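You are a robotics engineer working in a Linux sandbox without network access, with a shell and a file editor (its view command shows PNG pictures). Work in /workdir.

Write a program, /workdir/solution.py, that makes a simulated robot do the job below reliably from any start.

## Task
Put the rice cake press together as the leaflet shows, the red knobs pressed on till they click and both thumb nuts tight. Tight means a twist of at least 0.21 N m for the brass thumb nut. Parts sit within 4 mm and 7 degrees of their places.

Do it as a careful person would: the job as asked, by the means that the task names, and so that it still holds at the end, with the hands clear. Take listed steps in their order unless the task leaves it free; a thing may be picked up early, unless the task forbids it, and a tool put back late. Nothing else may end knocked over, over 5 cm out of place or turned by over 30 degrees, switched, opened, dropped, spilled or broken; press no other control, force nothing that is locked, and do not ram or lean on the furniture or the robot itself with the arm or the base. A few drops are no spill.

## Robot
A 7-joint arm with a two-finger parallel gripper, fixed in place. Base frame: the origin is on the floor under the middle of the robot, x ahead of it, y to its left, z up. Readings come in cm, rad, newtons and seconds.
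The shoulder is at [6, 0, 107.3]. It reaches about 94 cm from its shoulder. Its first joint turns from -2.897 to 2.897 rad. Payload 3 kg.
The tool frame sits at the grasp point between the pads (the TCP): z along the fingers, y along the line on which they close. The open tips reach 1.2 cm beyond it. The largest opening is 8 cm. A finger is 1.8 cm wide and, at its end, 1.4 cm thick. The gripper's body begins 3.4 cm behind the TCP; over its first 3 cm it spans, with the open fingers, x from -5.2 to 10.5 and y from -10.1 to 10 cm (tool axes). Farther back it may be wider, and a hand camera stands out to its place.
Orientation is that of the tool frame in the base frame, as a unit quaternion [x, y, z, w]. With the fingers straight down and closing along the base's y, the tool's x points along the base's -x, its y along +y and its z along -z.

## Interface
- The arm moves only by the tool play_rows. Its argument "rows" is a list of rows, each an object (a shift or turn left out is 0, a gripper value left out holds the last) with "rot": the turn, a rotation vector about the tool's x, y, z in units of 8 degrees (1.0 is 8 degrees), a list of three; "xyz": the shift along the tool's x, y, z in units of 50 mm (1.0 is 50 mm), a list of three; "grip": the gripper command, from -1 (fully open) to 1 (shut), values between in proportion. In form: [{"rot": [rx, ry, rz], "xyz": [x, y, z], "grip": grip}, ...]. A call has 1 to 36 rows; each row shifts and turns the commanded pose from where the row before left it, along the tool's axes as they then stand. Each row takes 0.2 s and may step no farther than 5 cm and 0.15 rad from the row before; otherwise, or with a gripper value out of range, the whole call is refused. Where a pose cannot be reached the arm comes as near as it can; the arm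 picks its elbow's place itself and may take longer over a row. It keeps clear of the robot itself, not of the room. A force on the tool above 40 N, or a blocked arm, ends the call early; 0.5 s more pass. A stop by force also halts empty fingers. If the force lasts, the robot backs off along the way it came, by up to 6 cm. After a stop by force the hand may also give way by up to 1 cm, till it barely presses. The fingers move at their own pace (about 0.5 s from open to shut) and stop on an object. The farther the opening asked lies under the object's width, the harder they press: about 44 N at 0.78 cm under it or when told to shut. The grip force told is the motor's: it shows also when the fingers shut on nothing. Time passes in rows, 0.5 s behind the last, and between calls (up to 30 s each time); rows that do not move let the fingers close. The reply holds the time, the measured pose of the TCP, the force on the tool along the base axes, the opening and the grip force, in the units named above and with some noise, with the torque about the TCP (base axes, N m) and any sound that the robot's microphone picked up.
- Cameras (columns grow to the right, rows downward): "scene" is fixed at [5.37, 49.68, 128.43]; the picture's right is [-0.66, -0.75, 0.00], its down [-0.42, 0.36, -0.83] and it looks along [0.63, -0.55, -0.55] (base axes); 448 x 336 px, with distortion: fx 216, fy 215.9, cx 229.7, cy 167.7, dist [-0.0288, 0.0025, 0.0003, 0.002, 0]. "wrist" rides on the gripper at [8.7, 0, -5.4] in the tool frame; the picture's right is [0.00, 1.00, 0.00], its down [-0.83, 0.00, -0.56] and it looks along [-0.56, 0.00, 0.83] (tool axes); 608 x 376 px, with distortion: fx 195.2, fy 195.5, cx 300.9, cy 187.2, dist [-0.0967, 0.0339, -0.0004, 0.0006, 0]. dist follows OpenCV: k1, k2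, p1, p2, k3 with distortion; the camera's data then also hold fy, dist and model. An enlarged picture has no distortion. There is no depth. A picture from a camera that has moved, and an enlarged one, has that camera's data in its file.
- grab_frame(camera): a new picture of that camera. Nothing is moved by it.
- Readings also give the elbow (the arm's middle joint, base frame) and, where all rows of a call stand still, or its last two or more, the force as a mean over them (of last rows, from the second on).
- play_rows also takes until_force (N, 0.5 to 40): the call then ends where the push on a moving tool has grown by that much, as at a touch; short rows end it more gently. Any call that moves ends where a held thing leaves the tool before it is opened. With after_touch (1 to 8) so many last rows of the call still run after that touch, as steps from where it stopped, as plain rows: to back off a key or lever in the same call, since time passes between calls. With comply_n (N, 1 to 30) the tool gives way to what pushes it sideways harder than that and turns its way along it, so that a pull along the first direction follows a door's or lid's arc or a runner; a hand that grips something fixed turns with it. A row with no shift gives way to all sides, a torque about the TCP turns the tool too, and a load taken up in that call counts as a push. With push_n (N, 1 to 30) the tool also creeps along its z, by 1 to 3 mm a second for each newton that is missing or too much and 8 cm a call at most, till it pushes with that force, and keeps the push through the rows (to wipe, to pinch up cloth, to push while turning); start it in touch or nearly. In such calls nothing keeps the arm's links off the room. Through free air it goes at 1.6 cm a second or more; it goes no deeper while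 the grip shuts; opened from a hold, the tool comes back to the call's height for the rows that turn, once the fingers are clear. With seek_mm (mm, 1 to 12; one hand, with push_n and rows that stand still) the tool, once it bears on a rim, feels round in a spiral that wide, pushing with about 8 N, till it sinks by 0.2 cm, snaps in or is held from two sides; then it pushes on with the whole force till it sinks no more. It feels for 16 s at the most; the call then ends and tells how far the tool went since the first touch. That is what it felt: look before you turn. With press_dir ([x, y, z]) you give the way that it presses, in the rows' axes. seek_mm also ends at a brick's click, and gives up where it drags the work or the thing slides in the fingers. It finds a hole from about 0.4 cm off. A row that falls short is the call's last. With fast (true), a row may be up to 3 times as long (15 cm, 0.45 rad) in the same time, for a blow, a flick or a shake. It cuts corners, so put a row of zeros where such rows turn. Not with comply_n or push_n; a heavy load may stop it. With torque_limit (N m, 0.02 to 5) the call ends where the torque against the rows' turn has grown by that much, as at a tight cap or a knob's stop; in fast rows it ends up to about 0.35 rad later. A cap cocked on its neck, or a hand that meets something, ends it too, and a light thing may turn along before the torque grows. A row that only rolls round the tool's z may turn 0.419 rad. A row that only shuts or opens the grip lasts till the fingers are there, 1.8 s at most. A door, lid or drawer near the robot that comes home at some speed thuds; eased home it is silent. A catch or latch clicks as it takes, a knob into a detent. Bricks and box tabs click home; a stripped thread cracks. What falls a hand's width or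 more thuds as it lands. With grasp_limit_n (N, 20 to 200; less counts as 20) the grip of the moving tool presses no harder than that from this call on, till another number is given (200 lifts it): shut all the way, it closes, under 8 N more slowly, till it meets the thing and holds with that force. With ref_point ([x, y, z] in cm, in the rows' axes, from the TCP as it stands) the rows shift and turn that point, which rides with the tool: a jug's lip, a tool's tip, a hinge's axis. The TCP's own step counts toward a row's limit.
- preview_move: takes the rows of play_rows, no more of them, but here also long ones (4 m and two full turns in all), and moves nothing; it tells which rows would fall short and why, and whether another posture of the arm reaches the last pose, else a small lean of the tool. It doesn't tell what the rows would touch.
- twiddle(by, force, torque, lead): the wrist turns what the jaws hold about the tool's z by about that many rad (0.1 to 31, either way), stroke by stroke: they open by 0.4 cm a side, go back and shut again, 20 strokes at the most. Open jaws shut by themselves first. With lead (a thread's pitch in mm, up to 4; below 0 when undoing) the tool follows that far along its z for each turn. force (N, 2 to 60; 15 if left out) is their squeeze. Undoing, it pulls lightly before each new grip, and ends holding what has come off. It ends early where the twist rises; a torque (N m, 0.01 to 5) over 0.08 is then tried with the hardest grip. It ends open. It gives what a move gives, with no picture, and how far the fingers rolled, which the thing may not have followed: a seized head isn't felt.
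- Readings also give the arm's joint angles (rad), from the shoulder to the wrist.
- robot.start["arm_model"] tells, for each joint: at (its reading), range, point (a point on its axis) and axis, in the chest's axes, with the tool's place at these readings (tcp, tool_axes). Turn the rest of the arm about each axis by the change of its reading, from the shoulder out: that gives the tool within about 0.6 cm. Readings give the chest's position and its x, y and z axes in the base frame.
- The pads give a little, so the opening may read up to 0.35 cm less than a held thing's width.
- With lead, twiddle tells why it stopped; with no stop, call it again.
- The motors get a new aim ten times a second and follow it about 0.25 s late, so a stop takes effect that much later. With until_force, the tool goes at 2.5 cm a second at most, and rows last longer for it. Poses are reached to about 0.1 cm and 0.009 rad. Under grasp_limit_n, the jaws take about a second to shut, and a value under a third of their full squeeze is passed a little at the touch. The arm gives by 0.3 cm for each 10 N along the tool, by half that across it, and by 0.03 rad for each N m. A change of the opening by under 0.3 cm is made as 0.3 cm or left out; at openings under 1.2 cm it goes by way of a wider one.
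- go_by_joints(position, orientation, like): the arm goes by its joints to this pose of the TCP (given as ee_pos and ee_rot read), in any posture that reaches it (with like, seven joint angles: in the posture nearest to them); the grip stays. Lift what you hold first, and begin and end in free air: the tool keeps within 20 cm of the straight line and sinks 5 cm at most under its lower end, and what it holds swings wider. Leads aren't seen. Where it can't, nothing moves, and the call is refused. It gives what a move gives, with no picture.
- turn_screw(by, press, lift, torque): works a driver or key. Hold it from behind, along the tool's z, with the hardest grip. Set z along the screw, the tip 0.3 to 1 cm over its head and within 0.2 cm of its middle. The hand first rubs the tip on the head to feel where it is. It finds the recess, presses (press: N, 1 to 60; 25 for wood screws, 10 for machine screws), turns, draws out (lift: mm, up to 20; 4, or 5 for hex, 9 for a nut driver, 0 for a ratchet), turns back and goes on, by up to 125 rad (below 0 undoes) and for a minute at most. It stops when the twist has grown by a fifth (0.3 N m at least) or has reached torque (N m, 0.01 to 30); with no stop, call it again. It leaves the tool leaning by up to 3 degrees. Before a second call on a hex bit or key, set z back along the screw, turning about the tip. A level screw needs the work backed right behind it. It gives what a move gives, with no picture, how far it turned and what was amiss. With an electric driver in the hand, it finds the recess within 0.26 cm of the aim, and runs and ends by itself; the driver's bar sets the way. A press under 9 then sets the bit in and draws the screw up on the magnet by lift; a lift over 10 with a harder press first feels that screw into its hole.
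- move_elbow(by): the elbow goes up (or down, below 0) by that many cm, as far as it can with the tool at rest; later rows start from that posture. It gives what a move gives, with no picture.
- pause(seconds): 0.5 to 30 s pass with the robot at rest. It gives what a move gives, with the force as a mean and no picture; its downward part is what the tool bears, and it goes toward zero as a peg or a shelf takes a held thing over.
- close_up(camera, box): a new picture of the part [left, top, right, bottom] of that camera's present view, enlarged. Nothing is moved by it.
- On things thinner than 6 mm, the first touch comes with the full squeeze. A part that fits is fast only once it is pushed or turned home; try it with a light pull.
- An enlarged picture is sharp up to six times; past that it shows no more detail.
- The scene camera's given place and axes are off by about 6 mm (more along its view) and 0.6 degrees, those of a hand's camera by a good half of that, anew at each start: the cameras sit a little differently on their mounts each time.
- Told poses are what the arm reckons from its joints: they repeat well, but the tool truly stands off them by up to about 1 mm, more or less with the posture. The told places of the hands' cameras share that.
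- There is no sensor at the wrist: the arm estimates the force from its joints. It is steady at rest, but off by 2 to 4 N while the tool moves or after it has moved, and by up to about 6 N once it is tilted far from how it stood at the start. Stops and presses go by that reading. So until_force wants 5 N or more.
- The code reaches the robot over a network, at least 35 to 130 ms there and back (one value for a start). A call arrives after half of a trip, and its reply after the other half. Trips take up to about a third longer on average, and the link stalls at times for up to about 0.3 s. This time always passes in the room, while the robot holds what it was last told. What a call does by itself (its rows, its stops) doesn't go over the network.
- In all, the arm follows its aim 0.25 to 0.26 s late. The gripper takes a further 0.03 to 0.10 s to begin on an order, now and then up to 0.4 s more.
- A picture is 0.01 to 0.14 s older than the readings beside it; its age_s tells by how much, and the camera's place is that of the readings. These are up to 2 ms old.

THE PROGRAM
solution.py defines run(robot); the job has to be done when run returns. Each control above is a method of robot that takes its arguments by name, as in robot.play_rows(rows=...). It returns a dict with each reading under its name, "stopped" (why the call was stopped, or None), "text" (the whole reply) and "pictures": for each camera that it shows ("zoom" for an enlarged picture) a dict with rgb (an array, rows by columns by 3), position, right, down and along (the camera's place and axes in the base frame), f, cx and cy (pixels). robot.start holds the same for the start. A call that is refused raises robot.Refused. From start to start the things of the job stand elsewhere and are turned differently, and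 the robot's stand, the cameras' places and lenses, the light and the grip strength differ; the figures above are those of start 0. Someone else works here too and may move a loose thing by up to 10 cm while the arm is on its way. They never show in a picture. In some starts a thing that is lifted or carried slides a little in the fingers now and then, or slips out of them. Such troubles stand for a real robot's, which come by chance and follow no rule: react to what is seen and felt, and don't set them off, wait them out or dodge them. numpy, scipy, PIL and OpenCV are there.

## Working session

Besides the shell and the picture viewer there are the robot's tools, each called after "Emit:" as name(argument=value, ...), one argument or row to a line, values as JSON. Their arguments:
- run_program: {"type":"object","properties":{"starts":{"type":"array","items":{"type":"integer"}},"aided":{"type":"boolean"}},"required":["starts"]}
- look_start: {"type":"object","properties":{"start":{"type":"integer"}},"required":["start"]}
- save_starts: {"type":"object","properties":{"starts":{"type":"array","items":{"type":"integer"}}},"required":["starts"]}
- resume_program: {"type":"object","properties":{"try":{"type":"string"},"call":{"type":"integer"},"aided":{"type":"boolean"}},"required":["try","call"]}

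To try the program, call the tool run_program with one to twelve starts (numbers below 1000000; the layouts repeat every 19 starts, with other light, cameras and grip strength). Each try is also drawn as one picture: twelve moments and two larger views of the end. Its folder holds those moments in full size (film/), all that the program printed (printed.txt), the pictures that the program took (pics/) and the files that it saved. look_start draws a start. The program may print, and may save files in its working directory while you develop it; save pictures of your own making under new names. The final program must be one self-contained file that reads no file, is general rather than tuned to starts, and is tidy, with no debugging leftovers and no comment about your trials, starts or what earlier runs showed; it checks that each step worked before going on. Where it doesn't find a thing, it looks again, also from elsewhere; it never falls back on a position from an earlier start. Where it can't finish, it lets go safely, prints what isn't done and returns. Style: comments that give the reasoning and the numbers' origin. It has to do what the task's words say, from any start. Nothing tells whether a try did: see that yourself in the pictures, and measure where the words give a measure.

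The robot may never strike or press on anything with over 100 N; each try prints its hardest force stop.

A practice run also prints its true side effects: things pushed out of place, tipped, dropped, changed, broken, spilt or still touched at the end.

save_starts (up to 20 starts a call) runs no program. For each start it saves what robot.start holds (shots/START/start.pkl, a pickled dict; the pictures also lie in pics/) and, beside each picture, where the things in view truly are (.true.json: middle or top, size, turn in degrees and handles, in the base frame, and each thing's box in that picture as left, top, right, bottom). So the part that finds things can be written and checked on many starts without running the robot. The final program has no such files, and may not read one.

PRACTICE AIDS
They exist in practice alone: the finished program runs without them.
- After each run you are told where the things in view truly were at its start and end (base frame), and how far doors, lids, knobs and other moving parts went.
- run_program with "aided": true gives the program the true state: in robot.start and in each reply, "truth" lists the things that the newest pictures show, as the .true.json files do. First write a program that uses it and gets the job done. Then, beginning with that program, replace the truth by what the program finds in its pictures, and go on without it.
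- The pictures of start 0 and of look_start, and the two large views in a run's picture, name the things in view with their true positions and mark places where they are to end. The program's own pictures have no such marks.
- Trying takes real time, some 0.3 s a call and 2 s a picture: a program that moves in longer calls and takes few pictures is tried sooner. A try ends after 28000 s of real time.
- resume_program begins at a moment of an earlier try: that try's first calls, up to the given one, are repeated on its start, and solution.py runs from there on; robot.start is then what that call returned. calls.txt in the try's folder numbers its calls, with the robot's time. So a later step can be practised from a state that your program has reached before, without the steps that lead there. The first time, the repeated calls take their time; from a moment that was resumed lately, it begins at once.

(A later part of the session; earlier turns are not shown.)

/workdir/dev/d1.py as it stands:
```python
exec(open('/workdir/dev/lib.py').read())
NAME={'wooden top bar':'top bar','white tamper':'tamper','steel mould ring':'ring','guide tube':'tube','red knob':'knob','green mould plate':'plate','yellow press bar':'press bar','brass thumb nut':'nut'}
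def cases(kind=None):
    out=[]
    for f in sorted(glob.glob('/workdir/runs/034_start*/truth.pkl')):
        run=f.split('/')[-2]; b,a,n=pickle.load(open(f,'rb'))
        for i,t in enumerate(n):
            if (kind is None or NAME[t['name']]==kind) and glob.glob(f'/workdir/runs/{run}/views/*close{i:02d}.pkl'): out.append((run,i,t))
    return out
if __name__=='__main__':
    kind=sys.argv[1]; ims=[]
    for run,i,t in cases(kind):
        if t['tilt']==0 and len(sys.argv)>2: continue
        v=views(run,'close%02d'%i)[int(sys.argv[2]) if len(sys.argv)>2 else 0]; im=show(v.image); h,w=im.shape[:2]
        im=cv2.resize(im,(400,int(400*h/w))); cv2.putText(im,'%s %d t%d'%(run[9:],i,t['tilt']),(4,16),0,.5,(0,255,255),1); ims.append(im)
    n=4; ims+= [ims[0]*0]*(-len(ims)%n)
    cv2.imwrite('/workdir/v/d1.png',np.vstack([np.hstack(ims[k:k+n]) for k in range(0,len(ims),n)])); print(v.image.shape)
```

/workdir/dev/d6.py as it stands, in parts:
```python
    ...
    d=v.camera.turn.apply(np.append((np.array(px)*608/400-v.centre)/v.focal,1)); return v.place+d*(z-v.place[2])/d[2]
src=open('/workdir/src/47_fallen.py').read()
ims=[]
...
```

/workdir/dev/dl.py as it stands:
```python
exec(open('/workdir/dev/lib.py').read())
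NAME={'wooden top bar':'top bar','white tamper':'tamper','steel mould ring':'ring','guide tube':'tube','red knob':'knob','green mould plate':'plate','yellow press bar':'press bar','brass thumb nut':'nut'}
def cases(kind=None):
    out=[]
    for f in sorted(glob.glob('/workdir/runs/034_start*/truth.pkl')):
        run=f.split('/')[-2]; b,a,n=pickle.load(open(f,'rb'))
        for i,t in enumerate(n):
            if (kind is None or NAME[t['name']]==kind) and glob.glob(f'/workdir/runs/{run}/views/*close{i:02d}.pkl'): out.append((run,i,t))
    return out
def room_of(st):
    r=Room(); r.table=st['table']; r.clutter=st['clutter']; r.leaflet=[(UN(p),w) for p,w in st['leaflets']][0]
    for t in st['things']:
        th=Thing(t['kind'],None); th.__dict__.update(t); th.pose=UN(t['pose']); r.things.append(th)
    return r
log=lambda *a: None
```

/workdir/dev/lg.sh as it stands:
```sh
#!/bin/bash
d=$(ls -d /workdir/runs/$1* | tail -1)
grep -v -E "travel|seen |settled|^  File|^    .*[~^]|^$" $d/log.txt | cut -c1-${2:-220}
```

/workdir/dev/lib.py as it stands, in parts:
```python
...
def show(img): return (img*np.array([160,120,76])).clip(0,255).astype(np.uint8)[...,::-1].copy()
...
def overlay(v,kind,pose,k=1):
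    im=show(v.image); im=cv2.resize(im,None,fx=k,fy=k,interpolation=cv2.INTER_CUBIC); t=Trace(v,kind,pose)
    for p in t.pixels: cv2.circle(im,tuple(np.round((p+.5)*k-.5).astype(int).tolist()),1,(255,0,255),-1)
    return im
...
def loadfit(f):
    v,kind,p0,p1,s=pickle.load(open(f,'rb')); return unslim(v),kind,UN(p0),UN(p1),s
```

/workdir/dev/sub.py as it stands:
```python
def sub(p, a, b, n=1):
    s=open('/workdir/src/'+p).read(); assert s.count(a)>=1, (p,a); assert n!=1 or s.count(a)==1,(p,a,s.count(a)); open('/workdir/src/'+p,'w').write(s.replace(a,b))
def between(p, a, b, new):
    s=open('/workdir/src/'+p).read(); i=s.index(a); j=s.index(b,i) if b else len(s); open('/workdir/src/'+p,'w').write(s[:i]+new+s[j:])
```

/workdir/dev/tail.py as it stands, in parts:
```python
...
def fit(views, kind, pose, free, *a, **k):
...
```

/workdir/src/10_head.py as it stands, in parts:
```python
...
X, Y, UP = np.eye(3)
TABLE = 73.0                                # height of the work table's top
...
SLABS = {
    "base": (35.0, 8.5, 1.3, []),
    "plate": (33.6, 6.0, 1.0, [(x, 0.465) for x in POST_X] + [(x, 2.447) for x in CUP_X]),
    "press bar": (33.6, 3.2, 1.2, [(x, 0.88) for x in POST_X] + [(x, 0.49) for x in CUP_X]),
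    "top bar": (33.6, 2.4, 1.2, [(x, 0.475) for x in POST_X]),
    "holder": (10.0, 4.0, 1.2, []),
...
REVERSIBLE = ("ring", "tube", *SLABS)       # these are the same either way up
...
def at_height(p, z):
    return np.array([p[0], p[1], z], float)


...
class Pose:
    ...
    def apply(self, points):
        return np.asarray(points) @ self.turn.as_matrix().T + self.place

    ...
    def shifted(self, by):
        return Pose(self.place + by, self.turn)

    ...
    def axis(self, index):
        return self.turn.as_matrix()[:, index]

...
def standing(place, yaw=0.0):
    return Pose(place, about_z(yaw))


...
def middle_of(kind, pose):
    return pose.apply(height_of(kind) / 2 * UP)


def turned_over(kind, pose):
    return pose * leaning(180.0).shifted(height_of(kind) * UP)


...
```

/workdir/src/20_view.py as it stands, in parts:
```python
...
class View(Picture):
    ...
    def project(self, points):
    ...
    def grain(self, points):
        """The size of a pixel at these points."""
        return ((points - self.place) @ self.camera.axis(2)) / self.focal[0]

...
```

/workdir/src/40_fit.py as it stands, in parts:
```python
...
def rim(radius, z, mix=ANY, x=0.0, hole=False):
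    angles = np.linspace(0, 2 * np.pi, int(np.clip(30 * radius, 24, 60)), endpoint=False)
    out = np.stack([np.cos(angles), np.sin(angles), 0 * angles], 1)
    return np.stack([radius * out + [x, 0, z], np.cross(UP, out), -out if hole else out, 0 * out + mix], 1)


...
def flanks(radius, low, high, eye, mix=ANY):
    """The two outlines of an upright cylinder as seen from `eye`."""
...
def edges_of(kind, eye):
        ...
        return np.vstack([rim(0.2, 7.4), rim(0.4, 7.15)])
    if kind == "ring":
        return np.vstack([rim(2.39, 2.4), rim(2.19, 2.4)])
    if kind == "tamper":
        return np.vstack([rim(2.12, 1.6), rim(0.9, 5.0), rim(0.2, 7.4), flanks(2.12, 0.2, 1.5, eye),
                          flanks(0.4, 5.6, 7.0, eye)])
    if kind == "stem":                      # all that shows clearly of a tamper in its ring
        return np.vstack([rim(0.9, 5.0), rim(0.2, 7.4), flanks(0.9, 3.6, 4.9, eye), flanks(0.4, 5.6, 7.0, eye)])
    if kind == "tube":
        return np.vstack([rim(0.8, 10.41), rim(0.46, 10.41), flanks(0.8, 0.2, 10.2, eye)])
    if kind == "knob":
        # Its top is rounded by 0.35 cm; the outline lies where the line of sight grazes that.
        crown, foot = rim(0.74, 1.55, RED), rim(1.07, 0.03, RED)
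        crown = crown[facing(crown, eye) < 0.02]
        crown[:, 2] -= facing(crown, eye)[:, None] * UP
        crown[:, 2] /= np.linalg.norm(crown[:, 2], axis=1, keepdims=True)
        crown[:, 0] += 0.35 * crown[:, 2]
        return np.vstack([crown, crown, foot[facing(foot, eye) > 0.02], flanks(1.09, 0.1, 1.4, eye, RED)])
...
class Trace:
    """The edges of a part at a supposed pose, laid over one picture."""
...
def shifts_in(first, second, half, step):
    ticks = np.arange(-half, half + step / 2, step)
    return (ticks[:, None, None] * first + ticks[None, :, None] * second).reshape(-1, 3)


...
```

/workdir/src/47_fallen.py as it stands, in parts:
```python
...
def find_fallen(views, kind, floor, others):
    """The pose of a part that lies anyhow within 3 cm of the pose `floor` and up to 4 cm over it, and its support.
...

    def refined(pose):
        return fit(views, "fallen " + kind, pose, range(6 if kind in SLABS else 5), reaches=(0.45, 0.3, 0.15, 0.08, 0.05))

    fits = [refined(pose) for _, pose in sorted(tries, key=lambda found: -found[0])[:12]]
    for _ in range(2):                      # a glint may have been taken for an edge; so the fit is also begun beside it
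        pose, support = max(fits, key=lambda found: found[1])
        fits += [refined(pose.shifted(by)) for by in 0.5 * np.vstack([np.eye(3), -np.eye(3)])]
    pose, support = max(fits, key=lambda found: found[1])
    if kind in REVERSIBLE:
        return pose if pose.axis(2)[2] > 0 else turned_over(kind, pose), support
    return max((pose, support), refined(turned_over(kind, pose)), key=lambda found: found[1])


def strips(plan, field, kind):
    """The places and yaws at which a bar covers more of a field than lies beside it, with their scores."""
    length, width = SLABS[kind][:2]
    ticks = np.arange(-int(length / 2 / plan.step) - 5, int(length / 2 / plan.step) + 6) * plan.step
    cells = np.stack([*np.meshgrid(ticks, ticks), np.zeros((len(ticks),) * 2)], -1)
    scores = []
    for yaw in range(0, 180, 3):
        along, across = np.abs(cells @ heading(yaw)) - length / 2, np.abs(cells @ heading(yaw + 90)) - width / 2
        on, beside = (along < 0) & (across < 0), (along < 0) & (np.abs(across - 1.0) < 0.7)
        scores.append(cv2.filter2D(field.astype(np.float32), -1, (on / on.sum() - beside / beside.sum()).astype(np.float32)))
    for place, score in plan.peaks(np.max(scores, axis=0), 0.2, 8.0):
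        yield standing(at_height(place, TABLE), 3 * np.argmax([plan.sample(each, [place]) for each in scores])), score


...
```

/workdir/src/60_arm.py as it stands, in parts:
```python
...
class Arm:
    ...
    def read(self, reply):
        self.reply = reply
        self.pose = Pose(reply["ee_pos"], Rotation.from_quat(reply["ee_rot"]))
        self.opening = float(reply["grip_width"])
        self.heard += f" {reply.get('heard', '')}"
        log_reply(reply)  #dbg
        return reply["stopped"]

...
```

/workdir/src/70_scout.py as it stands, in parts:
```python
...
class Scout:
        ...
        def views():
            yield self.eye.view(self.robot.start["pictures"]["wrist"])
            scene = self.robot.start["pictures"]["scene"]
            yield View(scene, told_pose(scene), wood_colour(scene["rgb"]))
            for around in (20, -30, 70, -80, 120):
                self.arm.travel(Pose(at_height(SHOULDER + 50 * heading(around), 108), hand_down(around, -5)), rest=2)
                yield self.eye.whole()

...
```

```bash
cd /workdir; cat dev/d3.py; cat dev/d2.py; ls runs/036_start12/views | head -100 | tr '\n' ' '; echo; ls runs/036_start13/views | tr '\n' ' '
```

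```text
exec(open('/workdir/dev/d1.py').read().split("if __name__")[0])
log=lambda *a: None
ims=[]
def crop(v,kind,pose):
    c=v.project(middle_of(kind,pose)); r=int(2.4/v.grain(pose.place)); k=3
    a=cv2.resize(show(v.image),None,fx=k,fy=k,interpolation=cv2.INTER_CUBIC); b=overlay(v,'fallen '+kind,pose,k); c=(c*k).astype(int)+600; r*=k
    return [cv2.resize(cv2.copyMakeBorder(im,600,600,600,600,0)[c[1]-r:c[1]+r,c[0]-r:c[0]+r],(200,200)) for im in (b,)]
for run,i,t in cases('knob'):
    if t['tilt']!=90: continue
    vs=views(run,'close%02d'%i); pose,s=find_fallen(vs,'knob',standing(at_height(t['centre'],TABLE)),[])
    flip=pose*Pose([0,0,1.9],Rotation.from_euler('x',180,degrees=True)); p2,s2=fit(vs,'fallen knob',flip,range(5),reaches=(.15,.08,.05))
    print(run,i,round(s,2),'flipped',round(s2,2))
    for v in vs: ims+=crop(v,'knob',pose)
def back(v,px,z):
    d=v.camera.turn.apply(np.append((np.array(px)*608/400-v.centre)/v.focal,1)); return v.place+d*(z-v.place[2])/d[2]
for run,i,px in (('034_start1',6,(135,112)),('034_start12',6,(268,162)),('034_start3',6,(53,60)),('034_start3',6,(182,162)),('034_start8',7,(215,92)),('034_start5',7,(155,172)),('034_start6',7,(355,160))):
    vs=views(run,'close%02d'%i); c=back(vs[0],px,74.3); pose,s=find_fallen(vs,'nut',standing(at_height(c,TABLE)),[])
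    print(run,i,'nut',round(s,2),round(np.degrees(np.arccos(pose.axis(2)[2]))),middle_of('nut',pose))
    for v in vs: ims+=crop(v,'nut',pose)
mont(ims,'/workdir/v/d3.png',6,200,200)
exec(open('/workdir/dev/d1.py').read().split("if __name__")[0])
rng=np.random.default_rng(0); log=lambda *a: None
ims=[]
for kind in sys.argv[1].split(','):
  kind=kind.replace('_',' ')
  for run,i,t in cases(kind):
    vs=views(run,'close%02d'%i); c=np.array(t['centre']); t0=time.time()
    b,a,n=pickle.load(open(f'/workdir/runs/{run}/truth.pkl','rb'))
    others=[np.array(o['centre']) for o in a if o['name']==t['name'] and o['centre']!=t['centre']]
    pose,s=find_fallen(vs,kind,standing(at_height(c+rng.uniform(-1.5,1.5,3),TABLE),t['yaw']+rng.uniform(-3,3)),[Thing(kind,standing(o-height_of(kind)/2*UP)) for o in others])
    lean=np.degrees(np.arccos(np.clip(pose.axis(2)[2],-1,1)))
    err=middle_of(kind,pose)-c
    bad=np.linalg.norm(err)>.35 or min(abs(lean-t['tilt']),abs(180-lean-t['tilt']) if kind in REVERSIBLE else 99)>5
    print(kind,run[9:],i,'tilt',t['tilt'],round(lean),'err',err.round(2),'s %.2f'%s,'%.0fs'%(time.time()-t0),'BAD'*int(bad),flush=True)
    if bad or s<.5:
        for v in vs: im=overlay(v,'fallen '+kind,pose); cv2.putText(im,'%s %d'%(run[9:],i),(4,26),0,1,(0,255,255),2); ims.append(im)
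if ims: mont(ims[:24],'/workdir/v/d2_%s.png'%sys.argv[1][:4],6,300,186)
0010_overview.pkl 0022_cal.pkl 0024_locate_plate.pkl 0044_overview.pkl 0052_inspect_plate.pkl 0054_locate_plate.pkl 0084_locate_ring.pkl 0104_overview.pkl 0112_inspect_ring.pkl 0114_locate_ring.pkl 0140_locate_ring.pkl 0162_locate_ring.pkl 0187_locate_ring.pkl 0218_locate_tamper.pkl 0240_overview.pkl 0248_inspect_tamper.pkl 0256_inspect_tamper.pkl 0274_inspect_tamper.pkl 0282_inspect_tamper.pkl 0303_inspect_tamper.pkl 0311_inspect_tamper.pkl 0329_inspect_tamper.pkl 0337_inspect_tamper.pkl 0357_inspect_tamper.pkl 0365_inspect_tamper.pkl 0388_inspect_tamper.pkl 0396_inspect_tamper.pkl 0414_inspect_tamper.pkl 0416_locate_tamper.pkl 0448_inspect_tamper.pkl 0468_inspect_tamper.pkl 0478_inspect_tamper.pkl 0496_inspect_tamper.pkl 0504_inspect_tamper.pkl 0523_inspect_tamper.pkl 0531_inspect_tamper.pkl 0549_inspect_tamper.pkl 0557_inspect_tamper.pkl 0579_inspect_tamper.pkl 0587_inspect_tamper.pkl 0606_inspect_tamper.pkl 0608_locate_tamper.pkl 0637_inspect_tamper.pkl 0656_inspect_tamper.pkl 0664_inspect_tamper.pkl 0684_inspect_tamper.pkl 0692_inspect_tamper.pkl 0712_inspect_tamper.pkl 0720_inspect_tamper.pkl 0740_inspect_tamper.pkl 0748_inspect_tamper.pkl 0767_inspect_tamper.pkl 0775_inspect_tamper.pkl 0795_inspect_tamper.pkl 0797_locate_tamper.pkl 0825_inspect_tamper.pkl 0843_inspect_tamper.pkl 0851_inspect_tamper.pkl 0871_inspect_tamper.pkl 0873_locate_tamper.pkl 0897_locate_tube.pkl 0918_overview.pkl 0926_inspect_tube.pkl 0934_inspect_tube.pkl 0942_inspect_tube.pkl 0950_inspect_tube.pkl 0952_locate_tube.pkl 0964_overview.pkl 0972_inspect_tube.pkl 0980_inspect_tube.pkl 0988_inspect_tube.pkl 0996_inspect_tube.pkl 1004_inspect_tube.pkl 1006_locate_tube.pkl 1034_locate_tube.pkl 1061_locate_press_bar.pkl 1083_overview.pkl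 1091_inspect_press_bar.pkl 1093_locate_press_bar.pkl 1130_locate_knob.pkl 1150_overview.pkl 1158_inspect_knob.pkl 1160_locate_knob.pkl 1186_locate_knob.pkl 1212_locate_knob.pkl 1238_locate_knob.pkl 1268_locate_top_bar.pkl 1288_overview.pkl 1296_inspect_top_bar.pkl 1298_locate_top_bar.pkl 1334_locate_nut.pkl 1355_overview.pkl 1371_overview.pkl 1379_inspect_nut.pkl 1381_locate_nut.pkl 1407_overview.pkl 1413_locate_nut.pkl 1461_locate_nut.pkl 
0010_overview.pkl 0022_cal.pkl 0024_locate_knob.pkl 0045_overview.pkl 0053_inspect_knob.pkl 0055_locate_nut.pkl 0075_overview.pkl 0083_inspect_knob.pkl 0091_inspect_nut.pkl 0093_locate_nut.pkl 0106_locate_plate.pkl 0125_overview.pkl 0133_inspect_knob.pkl 0141_inspect_plate.pkl 0143_locate_plate.pkl 0175_locate_ring.pkl 0198_overview.pkl 0206_inspect_ring.pkl 0214_inspect_knob.pkl 0216_locate_ring.pkl 0236_locate_ring.pkl 0266_locate_ring.pkl 0289_locate_ring.pkl 0311_locate_tamper.pkl 0334_overview.pkl 0342_inspect_knob.pkl 0350_inspect_tamper.pkl 0358_inspect_tamper.pkl 0380_inspect_tamper.pkl 0382_locate_tamper.pkl 0406_locate_tamper.pkl 0433_locate_tamper.pkl 0456_locate_tamper.pkl 0479_locate_tube.pkl 0503_overview.pkl 0511_inspect_tube.pkl 0519_inspect_knob.pkl 0521_locate_tube.pkl 0544_locate_tube.pkl 0573_locate_press_bar.pkl 0592_overview.pkl 0600_inspect_knob.pkl 0608_inspect_press_bar.pkl 0610_locate_press_bar.pkl 0645_locate_knob.pkl 0674_locate_knob.pkl 0702_locate_knob.pkl 0739_inspect_knob.pkl 0751_inspect_knob.pkl 0763_inspect_knob.pkl 0775_inspect_knob.pkl 0787_inspect_knob.pkl 0799_overview.pkl 0807_inspect_knob.pkl 0819_inspect_knob.pkl 0831_inspect_knob.pkl 0843_inspect_knob.pkl 0855_inspect_knob.pkl 0867_inspect_knob.pkl 0879_overview.pkl 0887_inspect_knob.pkl 0899_inspect_knob.pkl 0911_inspect_knob.pkl 0923_inspect_knob.pkl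 0935_inspect_knob.pkl 0947_inspect_knob.pkl 0959_overview.pkl 0971_inspect_knob.pkl 0983_inspect_knob.pkl 0995_inspect_knob.pkl 1007_inspect_knob.pkl 1019_inspect_knob.pkl 1031_overview.pkl 1043_inspect_knob.pkl 1055_inspect_knob.pkl 1067_inspect_knob.pkl 1079_inspect_knob.pkl 1091_inspect_knob.pkl 1103_overview.pkl 1115_inspect_knob.pkl 1127_inspect_knob.pkl 1139_inspect_knob.pkl 1151_inspect_knob.pkl 1163_inspect_knob.pkl 1175_overview.pkl 1189_inspect_knob.pkl 1201_inspect_knob.pkl 1213_inspect_knob.pkl 1225_inspect_knob.pkl 1237_inspect_knob.pkl 1249_overview.pkl 1261_inspect_knob.pkl 1273_inspect_knob.pkl 1285_inspect_knob.pkl 1297_inspect_knob.pkl 1309_inspect_knob.pkl 
```

```bash
cd /workdir; dev/lg.sh 036_start12 150 | grep -E "SABO|TROUBLE|inspect|CLEAR|aside|DRAG|=====|suspects" | grep -v "inspect tamper\|CLEAR tamper" | cut -c1-130 | head -110
```

```text
  22    37 ===== plate0
  32    63 SABOTAGE plate [55.51  5.24 89.16]
  33    64 TROUBLE the plate slipped out [55.59  5.34 89.1 ] 0.0
  44    79 suspects plate [(array([55.,  7.]), 87, 0.63), (array([55., 14.]), 87, 0.31), (array([54., -6.]), 87, 0.23)]
  52   104 inspect plate [54.9  7.1 73.5] 0.0 -> [54.87  6.95 73.54] lean 0 0.93
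  82   165 ===== ring0
  92   182 SABOTAGE ring [55.12 27.65 87.04]
  93   184 TROUBLE the ring slipped out [55.12 27.64 87.03] 0.0
 112   221 inspect ring [58.6 25.  74.2] 0.0 -> [58.68 25.01 74.21] lean 0 0.58
 138   265 ===== ring1
 160   295 ===== ring2
 185   333 ===== ring3
 216   377 ===== tamper0
 227   395 SABOTAGE tamper [ 46.5  -13.69  94.2 ]
 228   396 TROUBLE the tamper slipped out [ 46.52 -13.7   94.19] 0.0
 240   419 suspects tamper [(array([ 57., -13.]), 0, 0.97), (array([84., 35.]), 0, 0.61)]
 264   487 aside tamper [ 53.35 -11.9   73.  ] 0.57 tilt 13 13 lean 107 q [-0.02  0.58 -0.08  2.29  1.02  0.11 -1.19]
 291   550 aside tamper [ 53.35 -11.9   73.  ] 0.54 tilt -2 -2 lean 107 q [ 0.36  0.66 -0.48  2.21  0.69  0.45 -0.99]
 319   615 aside tamper [ 53.35 -11.9   73.  ] 0.53 tilt -2 -2 lean 107 q [ 0.01  0.58 -0.18  2.25  0.24  0.35 -0.68]
 347   675 aside tamper [ 53.35 -11.9   73.  ] 0.49 tilt -2 -2 lean 107 q [ 0.19  0.61 -0.33  2.23  0.47  0.4  -0.85]
 376   737 aside tamper [ 53.35 -11.9   73.  ] 0.52 tilt -2 -2 lean 107 q [ 0.4   0.68 -0.52  2.21  0.74  0.46 -1.03]
 404   799 aside tamper [ 53.35 -11.9   73.  ] 0.54 tilt -2 -2 lean 107 q [ 0.02  0.58 -0.19  2.24  0.25  0.36 -0.69]
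 439   862 ===== tamper1
 458   908 aside tamper [ 53.35 -11.9   73.  ] 0.56 tilt -2 -2 lean 107 q [ 0.24  0.62 -0.38  2.23  0.54  0.41 -0.9 ]
 486   971 aside tamper [ 53.35 -11.9   73.  ] 0.52 tilt -2 -2 lean 107 q [-0.1   0.57 -0.09  2.25  0.08  0.35 -0.57]
 513  1031 aside tamper [ 53.35 -11.9   73.  ] 0.54 tilt -2 -2 lean 107 q [ 0.05  0.59 -0.21  2.25  0.31  0.36 -0.73]
 539  1089 aside tamper [ 53.35 -11.9   73.  ] 0.54 tilt -2 -2 lean 107 q [ 0.24  0.62 -0.38  2.23  0.53  0.41 -0.89]
 569  1154 aside tamper [ 53.35 -11.9   73.  ] 0.41 tilt -2 -2 lean 107 q [-0.09  0.58 -0.1   2.25  0.11  0.35 -0.59]
 596  1212 aside tamper [ 53.35 -11.9   73.  ] 0.53 tilt -2 -2 lean 107 q [ 0.07  0.59 -0.23  2.25  0.33  0.36 -0.74]
 629  1270 ===== tamper2
 646  1310 aside tamper [ 56.35 -14.9   73.  ] 0.55 tilt -2 -2 lean 107 q [ 0.22  0.69 -0.42  2.1   0.56  0.49 -0.94]
 672  1371 aside tamper [ 56.35 -14.9   73.  ] 0.58 tilt -2 -2 lean 107 q [ 0.36  0.75 -0.55  2.08  0.73  0.55 -1.04]
 702  1440 aside tamper [ 56.35 -14.9   73.  ] 0.57 tilt -2 -2 lean 107 q [-0.08  0.64 -0.15  2.12  0.19  0.43 -0.69]
 730  1503 aside tamper [ 56.35 -14.9   73.  ] 0.53 tilt -2 -2 lean 107 q [ 0.07  0.65 -0.27  2.13  0.35  0.43 -1.  ]
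 757  1564 aside tamper [ 56.35 -14.9   73.  ] 0.49 tilt -2 -2 lean 107 q [ 0.24  0.7  -0.43  2.1   0.56  0.48 -1.04]
 783  1628 aside tamper [ 56.35 -14.9   73.  ] 0.49 tilt -2 -2 lean 107 q [ 0.39  0.76 -0.58  2.08  0.76  0.56 -1.16]
 817  1691 ===== tamper3
 833  1732 aside tamper [ 62.35 -29.9   73.  ] 0.56 tilt -2 -2 lean 107 q [-0.22  0.88 -0.25  1.66  0.27  0.68 -0.82]
 861  1796 aside tamper [ 62.35 -29.9   73.  ] 0.53 tilt 40 40 lean 30 q [-0.76  0.87  0.18  1.58  0.56  1.08 -2.35]
 895  1860 ===== tube0
 906  1878 SABOTAGE tube [ 65.09  29.85 100.87]
 907  1880 TROUBLE the tube slipped out [ 65.09  29.86 100.87] 0.0
 926  1913 inspect tube [64.8 29.9 79.4] 0.0 -> [65.7  30.83 78.64] lean 14 0.36
 926  1913 suspects tube [(array([83., 35.]), 0, 0.51), (array([69., 30.]), 0, 0.17)]
 934  1930 inspect tube [83.4 35.3 78.2] 0.0 -> [85.81 35.86 81.88] lean 30 0.47
 942  1947 inspect tube [69.4 29.8 78.2] 0.0 -> [67.62 28.85 78.88] lean 29 0.31
 950  1964 inspect tube [64.8 29.9 78.2] 0.0 -> [65.85 31.31 78.54] lean 17 0.35
 952  1975 TROUBLE the tube is not where it was [ 61.7   38.9  102.71] 7.99
 972  2006 inspect tube [61.7 38.8 79.4] 0.0 -> [61.58 38.   79.77] lean 12 0.34
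 980  2023 inspect tube [65.4 29.6 79.4] 0.0 -> [64.84 27.6  78.8 ] lean 27 0.3
 980  2023 suspects tube [(array([84., 35.]), 0, 0.82), (array([65., 32.]), 0, 0.18), (array([63., 39.]), 0, 0.24), (array([66., 3
 988  2038 inspect tube [83.9 35.3 78.2] 0.0 -> [83.33 34.68 79.91] lean 30 0.47
 996  2057 inspect tube [65.4 32.1 78.2] 0.0 -> [65.41 29.86 78.15] lean 0 0.8
1004  2075 inspect tube [62.6 38.9 78.2] 0.0 -> [61.7  38.85 79.4 ] lean 0 0.68
1032  2126 ===== tube1
1059  2176 ===== pressbar0
1071  2200 SABOTAGE press bar [52.51  5.89 85.86]
1072  2201 TROUBLE the press bar slipped out [52.49  5.89 85.84] 0.0
1083  2216 suspects press bar [(array([50.,  7.]), 84, 0.86), (array([49.,  1.]), 84, 0.55), (array([51., 19.]), 84, 0.31)]
1091  2233 inspect press bar [49.9  6.9 73.6] 0.0 -> [49.85  6.85 73.66] lean 0 0.92
1128  2297 ===== knob0
1138  2313 SABOTAGE knob [ 43.22 -24.04  92.59]
1139  2314 TROUBLE the knob slipped out [ 43.22 -24.04  92.58] 0.0
1158  2347 inspect knob [ 43.2 -24.2  74. ] 0.0 -> [ 43.28 -24.19  74.01] lean 0 0.72
1184  2390 ===== knob1
1210  2431 ===== knob2
1236  2470 ===== knob3
1266  2515 ===== topbar0
1276  2532 SABOTAGE top bar [55.58  3.61 91.24]
1277  2533 TROUBLE the top bar slipped out [55.57  3.62 91.24] 0.0
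1288  2547 suspects top bar [(array([52.,  3.]), 84, 0.33), (array([53.,  7.]), 84, 0.29)]
1296  2563 inspect top bar [52.3  3.  73.6] 0.0 -> [52.1   4.42 73.66] lean 0 0.95
1332  2630 ===== nut0
1343  2646 SABOTAGE nut [62.68 42.46 86.71]
1344  2647 TROUBLE the nut slipped out [62.69 42.44 86.68] 0.0
1359  2668 TROUBLE a post of the press is not where it was [70.34 30.53 93.55] 0.0
1379  2700 inspect nut [59.5 45.8 73.8] 0.0 -> [59.58 45.77 73.83] lean 3 0.57
1391  2719 TROUBLE a post of the press is not where it was [68.73 31.79 95.79] 2.85
1395  2728 aside nut [50.35 21.1  73.  ] 0.11 tilt 0 0 lean 0 q [ 0.43  0.52  0.01  2.37 -0.04  0.26 -1.09]
1459  2966 ===== nut1
```

```bash
cd /workdir; cat > dev/m1.py <<'E'
import cv2,sys,numpy as np
ims=[cv2.imread(f) for f in sys.argv[2:]]
cv2.imwrite('/workdir/v/'+sys.argv[1],np.vstack(ims))
E
python3 dev/m1.py a.jpg runs/036_start12/fits/{0926,0972,0996,1004}_inspect_tube_0.jpg
```

```text
(no output)
```

View /workdir/v/a.jpg

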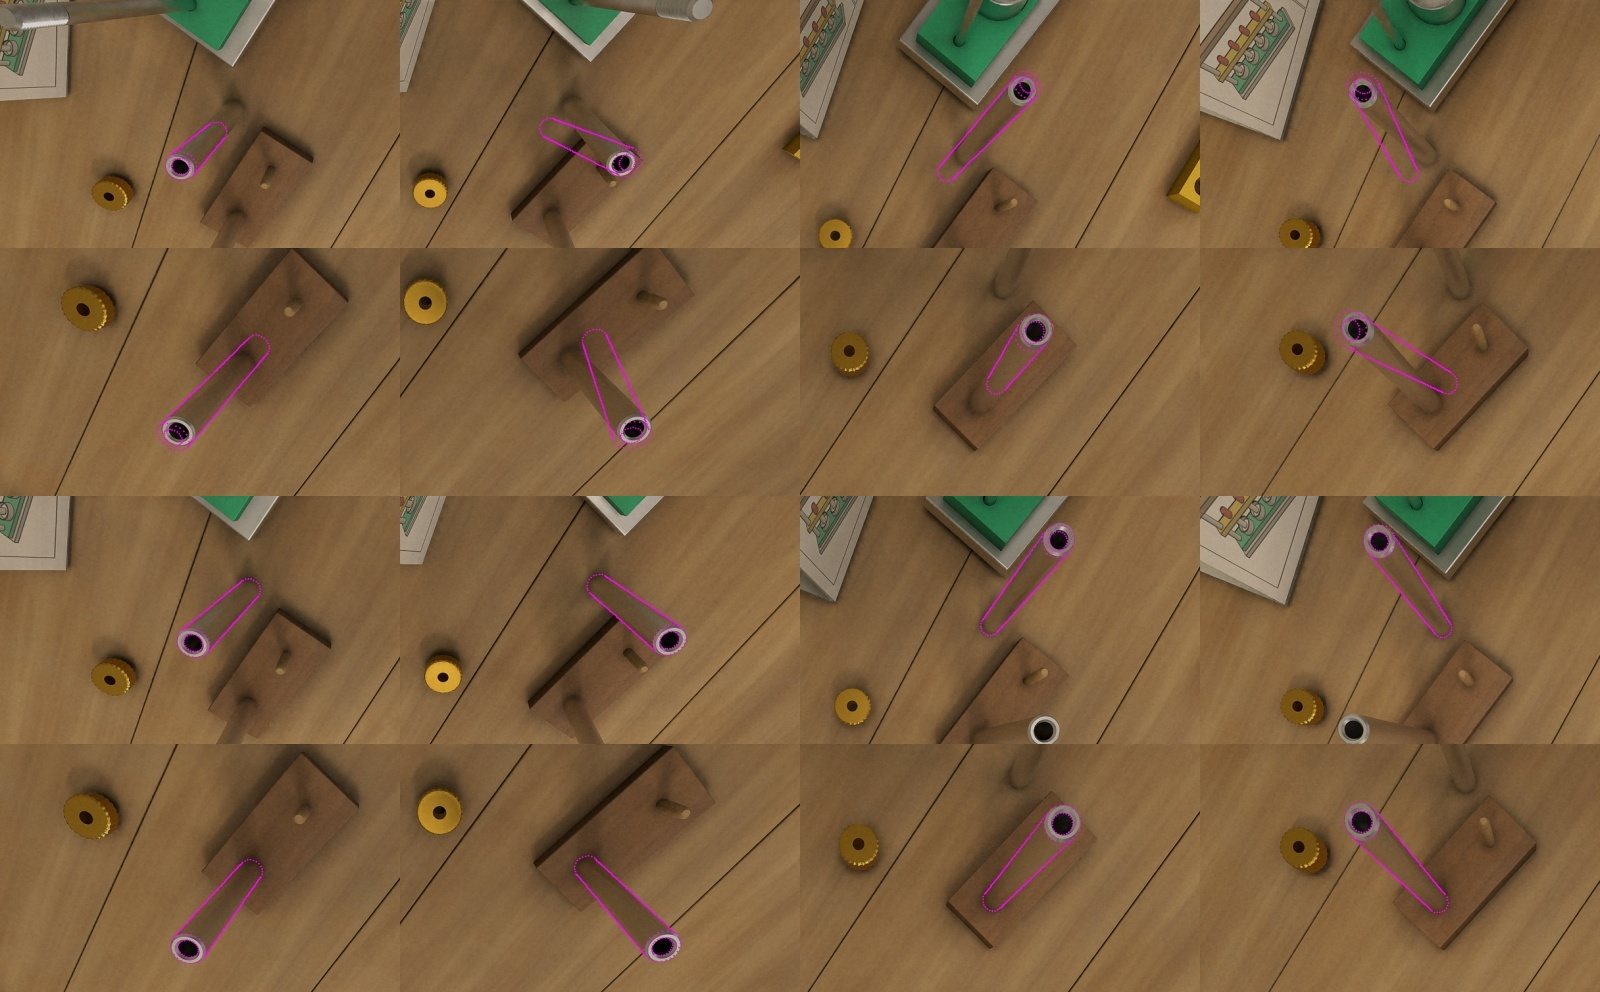

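```bash
cd /workdir; grep -n "" runs/036_start12/log.txt | grep -E "^[0-9]+: *(89[5-9]|9[0-6][0-9]) " | grep -v "travel\|settled" | cut -c1-200 | grep -i "tube\|TROUBLE"; ls runs/036_start12/fits | grep -E "^09[5-6]"
```

```text
789: 895  1860 ===== tube0
791: 897  1864 seen tube [(array([-24.,   7.]), 0.88), (array([-30.,   8.]), 0.86)]
794: 897  1864 located tube [60.78 32.93 74.2 ] 0.0 0.9
795: 897  1864 grasp tube -55 0 55.2
800: 903  1874 gripped tube 1.52 26.0
801: 904  1874 hold tube [ 0.   -0.03  0.01] 0.0 0.86 1.52 
804: 906  1878 SABOTAGE tube [ 65.09  29.85 100.87]
805: 907  1880 TROUBLE the tube slipped out [ 65.09  29.86 100.87] 0.0
814: 918  1896 seen tube [(array([-21.,  11.]), 0.86), (array([-30.,   8.]), 0.85)]
821: 926  1913 inspect tube [64.8 29.9 79.4] 0.0 -> [65.7  30.83 78.64] lean 14 0.36
822: 926  1913 suspects tube [(array([83., 35.]), 0, 0.51), (array([69., 30.]), 0, 0.17)]
827: 934  1930 inspect tube [83.4 35.3 78.2] 0.0 -> [85.81 35.86 81.88] lean 30 0.47
832: 942  1947 inspect tube [69.4 29.8 78.2] 0.0 -> [67.62 28.85 78.88] lean 29 0.31
837: 950  1964 inspect tube [64.8 29.9 78.2] 0.0 -> [65.85 31.31 78.54] lean 17 0.35
839: 952  1975 seen tube []
842: 952  1975 located tube [61.77 38.8  74.2 ] 0.0 0.45
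843: 952  1975 TROUBLE the tube is not where it was [ 61.7   38.9  102.71] 7.99
852: 964  1990 seen tube [(array([-30.,   8.]), 0.89), (array([-20.,  12.]), 0.71)]
0950_inspect_tube_0.jpg
0952_locate_tube.jpg
0952_locate_tube.pkl
```

View /workdir/runs/036_start12/fits/0952_locate_tube.jpg

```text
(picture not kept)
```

```bash
cd /workdir; sed -n 836,843p runs/036_start12/log.txt | cut -c1-200; cat > dev/t1.py <<'E'
exec(open('/workdir/dev/dl.py').read())
v,kind,p0,p1,s=loadfit('/workdir/runs/036_start12/fits/0952_locate_tube.pkl')
print(p0.place,p1.place,s,v.place,v.grain(p1.place))
c=v.project(p1.apply([0,0,8])).astype(int)
a=cv2.resize(show(v.image),None,fx=6,fy=6,interpolation=cv2.INTER_CUBIC); b=overlay(v,kind,p1,6); c*=6
cv2.imwrite('/workdir/v/a.png',np.hstack([im[c[1]-300:c[1]+300,c[0]-250:c[0]+250] for im in (a,b)]))
for z in (-1.2,-.6,0,.6):
    p,s=fit([v],kind,p0.shifted(z*UP),(0,1),shifts_in(X,Y,.8,.05)); print(z,p.place,s)
E
python3 dev/t1.py
```

```text
 948  1962 travel [50.58 38.31 90.64] 76 -30 floor 90.6 q [ 0.91  1.07 -0.28  0.87 -0.27  1.38 -1.21]
 950  1964 inspect tube [64.8 29.9 78.2] 0.0 -> [65.85 31.31 78.54] lean 17 0.35
 950  1964 travel [ 61.66  38.86 102.7 ] 79 0 floor 90.5 q [ 1.14  0.46 -0.34  1.93 -0.41  1.01 -0.95]
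 952  1975 seen tube []
 952  1975 seen knob []
 952  1975 seen nut [(array([-32.,  19.]), 0.94), (array([-44.,  -2.]), 1.0)]
 952  1975 located tube [61.77 38.8  74.2 ] 0.0 0.45
 952  1975 TROUBLE the tube is not where it was [ 61.7   38.9  102.71] 7.99
[61.655 38.862 74.2  ] [61.766 38.803 74.2  ] 0.44776119402985076 [ 65.251  30.698 108.207] 0.08171012749880083
-1.2 [61.602 39.287 73.   ] 0.5597014925373134
-0.6 [61.71 39.07 73.6 ] 0.5522388059701493
0 [61.76  38.801 74.2  ] 0.43283582089552236
0.6 [61.809 38.592 74.8  ] 0.48507462686567165
```

View /workdir/v/a.png

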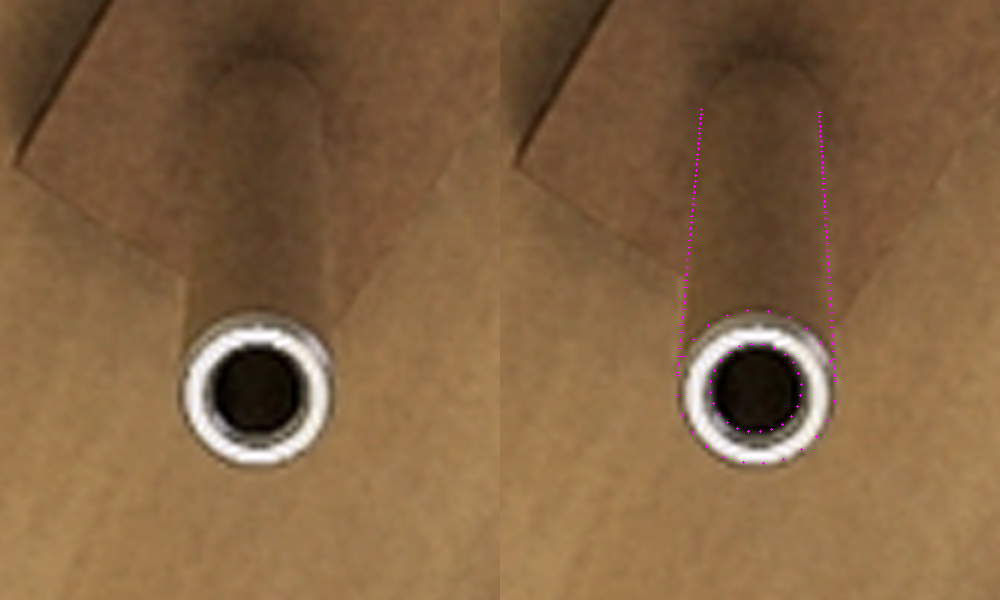

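```bash
cd /workdir; cp -r src src_bak6; cat dev/sub.py; cat > dev/ed.py <<'E'
exec(open('/workdir/dev/sub.py').read())
sub('40_fit.py','''    if kind == "tube":
        return np.vstack([rim(0.8, 10.41), rim(0.46, 10.41), flanks(0.8, 0.2, 10.2, eye)])''','''    if kind == "tube":                      # its wall mirrors the table and shows only faintly
        return np.vstack([rim(0.8, 10.41), rim(0.46, 10.41), flanks(0.8, 0.2, 10.2, eye)[::3]])''')
between('47_fallen.py','    def refined(pose):','def strips(','''    def refined(pose):
        pose, support = fit(views, "fallen " + kind, pose, range(6 if kind in SLABS else 5), reaches=(0.45, 0.3, 0.15, 0.08, 0.05))
        return pose, support * all(np.linalg.norm(middle_of(kind, pose) - middle_of(kind, other.pose)) > 1.0 for other in others)

    def evidence(found):
        """The number of edge points that the pictures bear out, less a little for each that they don't."""
        return (found[1] - 0.25) * sum(len(Trace(view, "fallen " + kind, found[0]).points) for view in views)

    fits = [refined(pose) for _, pose in sorted(tries, key=lambda found: -found[0])[:12]]
    if kind not in SLABS:                   # most parts land as they stood, and steel shows little of its wall then
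        fits += [refined(fit(views, kind, floor.shifted(z * UP), (0, 1), shifts_in(X, Y, 3.0, 0.15), 0.15, (0.3, 0.15))[0])
                 for z in (0.0, SLABS["holder"][2])]
    for _ in range(2):                      # a glint may have been taken for an edge; so the fit is also begun beside it
        pose, support = max(fits, key=lambda found: found[1])
        fits += [refined(pose.shifted(by)) for by in 0.5 * np.vstack([np.eye(3), -np.eye(3)])]
    pose, support = max(fits, key=lambda found: found[1])
    if kind in REVERSIBLE:
        return pose if pose.axis(2)[2] > 0 else turned_over(kind, pose), support
    # A knob's outline is much the same either way up; the edges of its hole tell.
    return max((pose, support), refined(turned_over(kind, pose)), key=evidence)


''')
E
python3 dev/ed.py; cat > dev/t2.py <<'E'
exec(open('/workdir/dev/dl.py').read())
import re
def trial(run,call,kind,c):
    vs=views(run,'%04d_inspect'%call); t0=time.time()
    pose,s=find_fallen(vs,kind,standing(at_height(c,TABLE)),[])
    print(run,call,kind,middle_of(kind,pose).round(2),'lean',round(np.degrees(np.arccos(pose.axis(2)[2]))),round(s,2),'%.0fs'%(time.time()-t0),flush=True)
if sys.argv[1]=='a':
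  for call,c in ((926,(64.8,29.9)),(934,(83.4,35.3)),(942,(69.4,29.8)),(950,(64.8,29.9)),(972,(61.7,38.8)),(980,(65.4,29.6)),(988,(83.9,35.3))): trial('036_start12',call,'tube',c)
  trial('036_start12',112,'ring',(58.6,25)); trial('036_start12',1158,'knob',(43.2,-24.2)); trial('036_start12',1379,'nut',(59.5,45.8)); trial('036_start13',91,'nut',(43.4,52.7))
else:
  for call in (53,83,739,751,763,775,787,807,819,831,843,1007,1019,1043,1055,1079,1201,1309): trial('036_start13',call,'knob',(57.5,37.5))
E
python3 dev/t2.py a > /tmp/a.txt & python3 dev/t2.py b; wait; cat /tmp/a.txt
```

```text
def sub(p, a, b, n=1):
    s=open('/workdir/src/'+p).read(); assert s.count(a)>=1, (p,a); assert n!=1 or s.count(a)==1,(p,a,s.count(a)); open('/workdir/src/'+p,'w').write(s.replace(a,b))
def between(p, a, b, new):
    s=open('/workdir/src/'+p).read(); i=s.index(a); j=s.index(b,i) if b else len(s); open('/workdir/src/'+p,'w').write(s[:i]+new+s[j:])
036_start13 53 knob [59.29 36.93 74.03] lean 90 0.75 3s
036_start13 83 knob [59.3  36.94 74.04] lean 91 0.74 3s
036_start13 739 knob [58.72 36.98 74.07] lean 89 0.65 3s
036_start13 751 knob [58.38 37.04 74.05] lean 90 0.72 3s
036_start13 763 knob [57.43 37.22 74.01] lean 89 0.72 3s
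036_start13 775 knob [57.29 37.22 74.06] lean 89 0.68 3s
036_start13 787 knob [57.28 37.23 74.01] lean 90 0.68 3s
036_start13 807 knob [57.3  37.22 74.05] lean 89 0.67 3s
036_start13 819 knob [59.4  36.5  73.91] lean 179 0.66 3s
036_start13 831 knob [59.13 36.91 73.94] lean 179 0.64 3s
036_start13 843 knob [59.29 36.65 73.89] lean 179 0.67 3s
036_start13 1007 knob [56.84 38.29 73.94] lean 179 0.63 3s
036_start13 1019 knob [56.85 38.2  73.94] lean 178 0.52 3s
036_start13 1043 knob [56.46 38.34 73.95] lean 179 0.56 3s
036_start13 1055 knob [56.43 38.38 73.92] lean 179 0.63 3s
036_start13 1079 knob [56.28 38.39 73.89] lean 179 0.76 3s
036_start13 1201 knob [56.78 37.86 73.94] lean 179 0.55 3s
036_start13 1309 knob [56.72 38.05 73.93] lean 179 0.64 3s
036_start12 926 tube [65.4  29.85 78.19] lean 0 0.78 7s
036_start12 934 tube [86.01 35.89 82.24] lean 30 0.48 7s
036_start12 942 tube [67.67 28.8  78.91] lean 30 0.31 7s
036_start12 950 tube [65.41 29.87 78.19] lean 0 0.83 7s
036_start12 972 tube [61.69 38.85 79.39] lean 0 0.7 7s
036_start12 980 tube [65.39 29.88 78.17] lean 0 0.77 7s
036_start12 988 tube [83.09 35.36 77.74] lean 43 0.48 7s
036_start12 112 ring [58.68 25.01 74.21] lean 0 0.58 4s
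036_start12 1158 knob [ 43.28 -24.19  74.01] lean 0 0.72 3s
036_start12 1379 nut [59.57 45.76 73.83] lean 2 0.58 4s
036_start13 91 nut [43.42 52.7  73.77] lean 5 0.53 4s
```

```bash
cd /workdir; python3 dev/m1.py a.jpg runs/036_start12/fits/{0934,1379}_inspect_*_0.jpg runs/036_start13/fits/0091_inspect_nut_0.jpg runs/036_start12/fits/0112_inspect_ring_0.jpg; grep leaflet runs/036_start12/log.txt
```

```text
  10    14 leaflet [(array([-7.85, 11.96,  0.  ]), 18, 42)]
  22    37 leaflet [(array([-8.06, 11.94,  0.  ]), 18, 42)]
```

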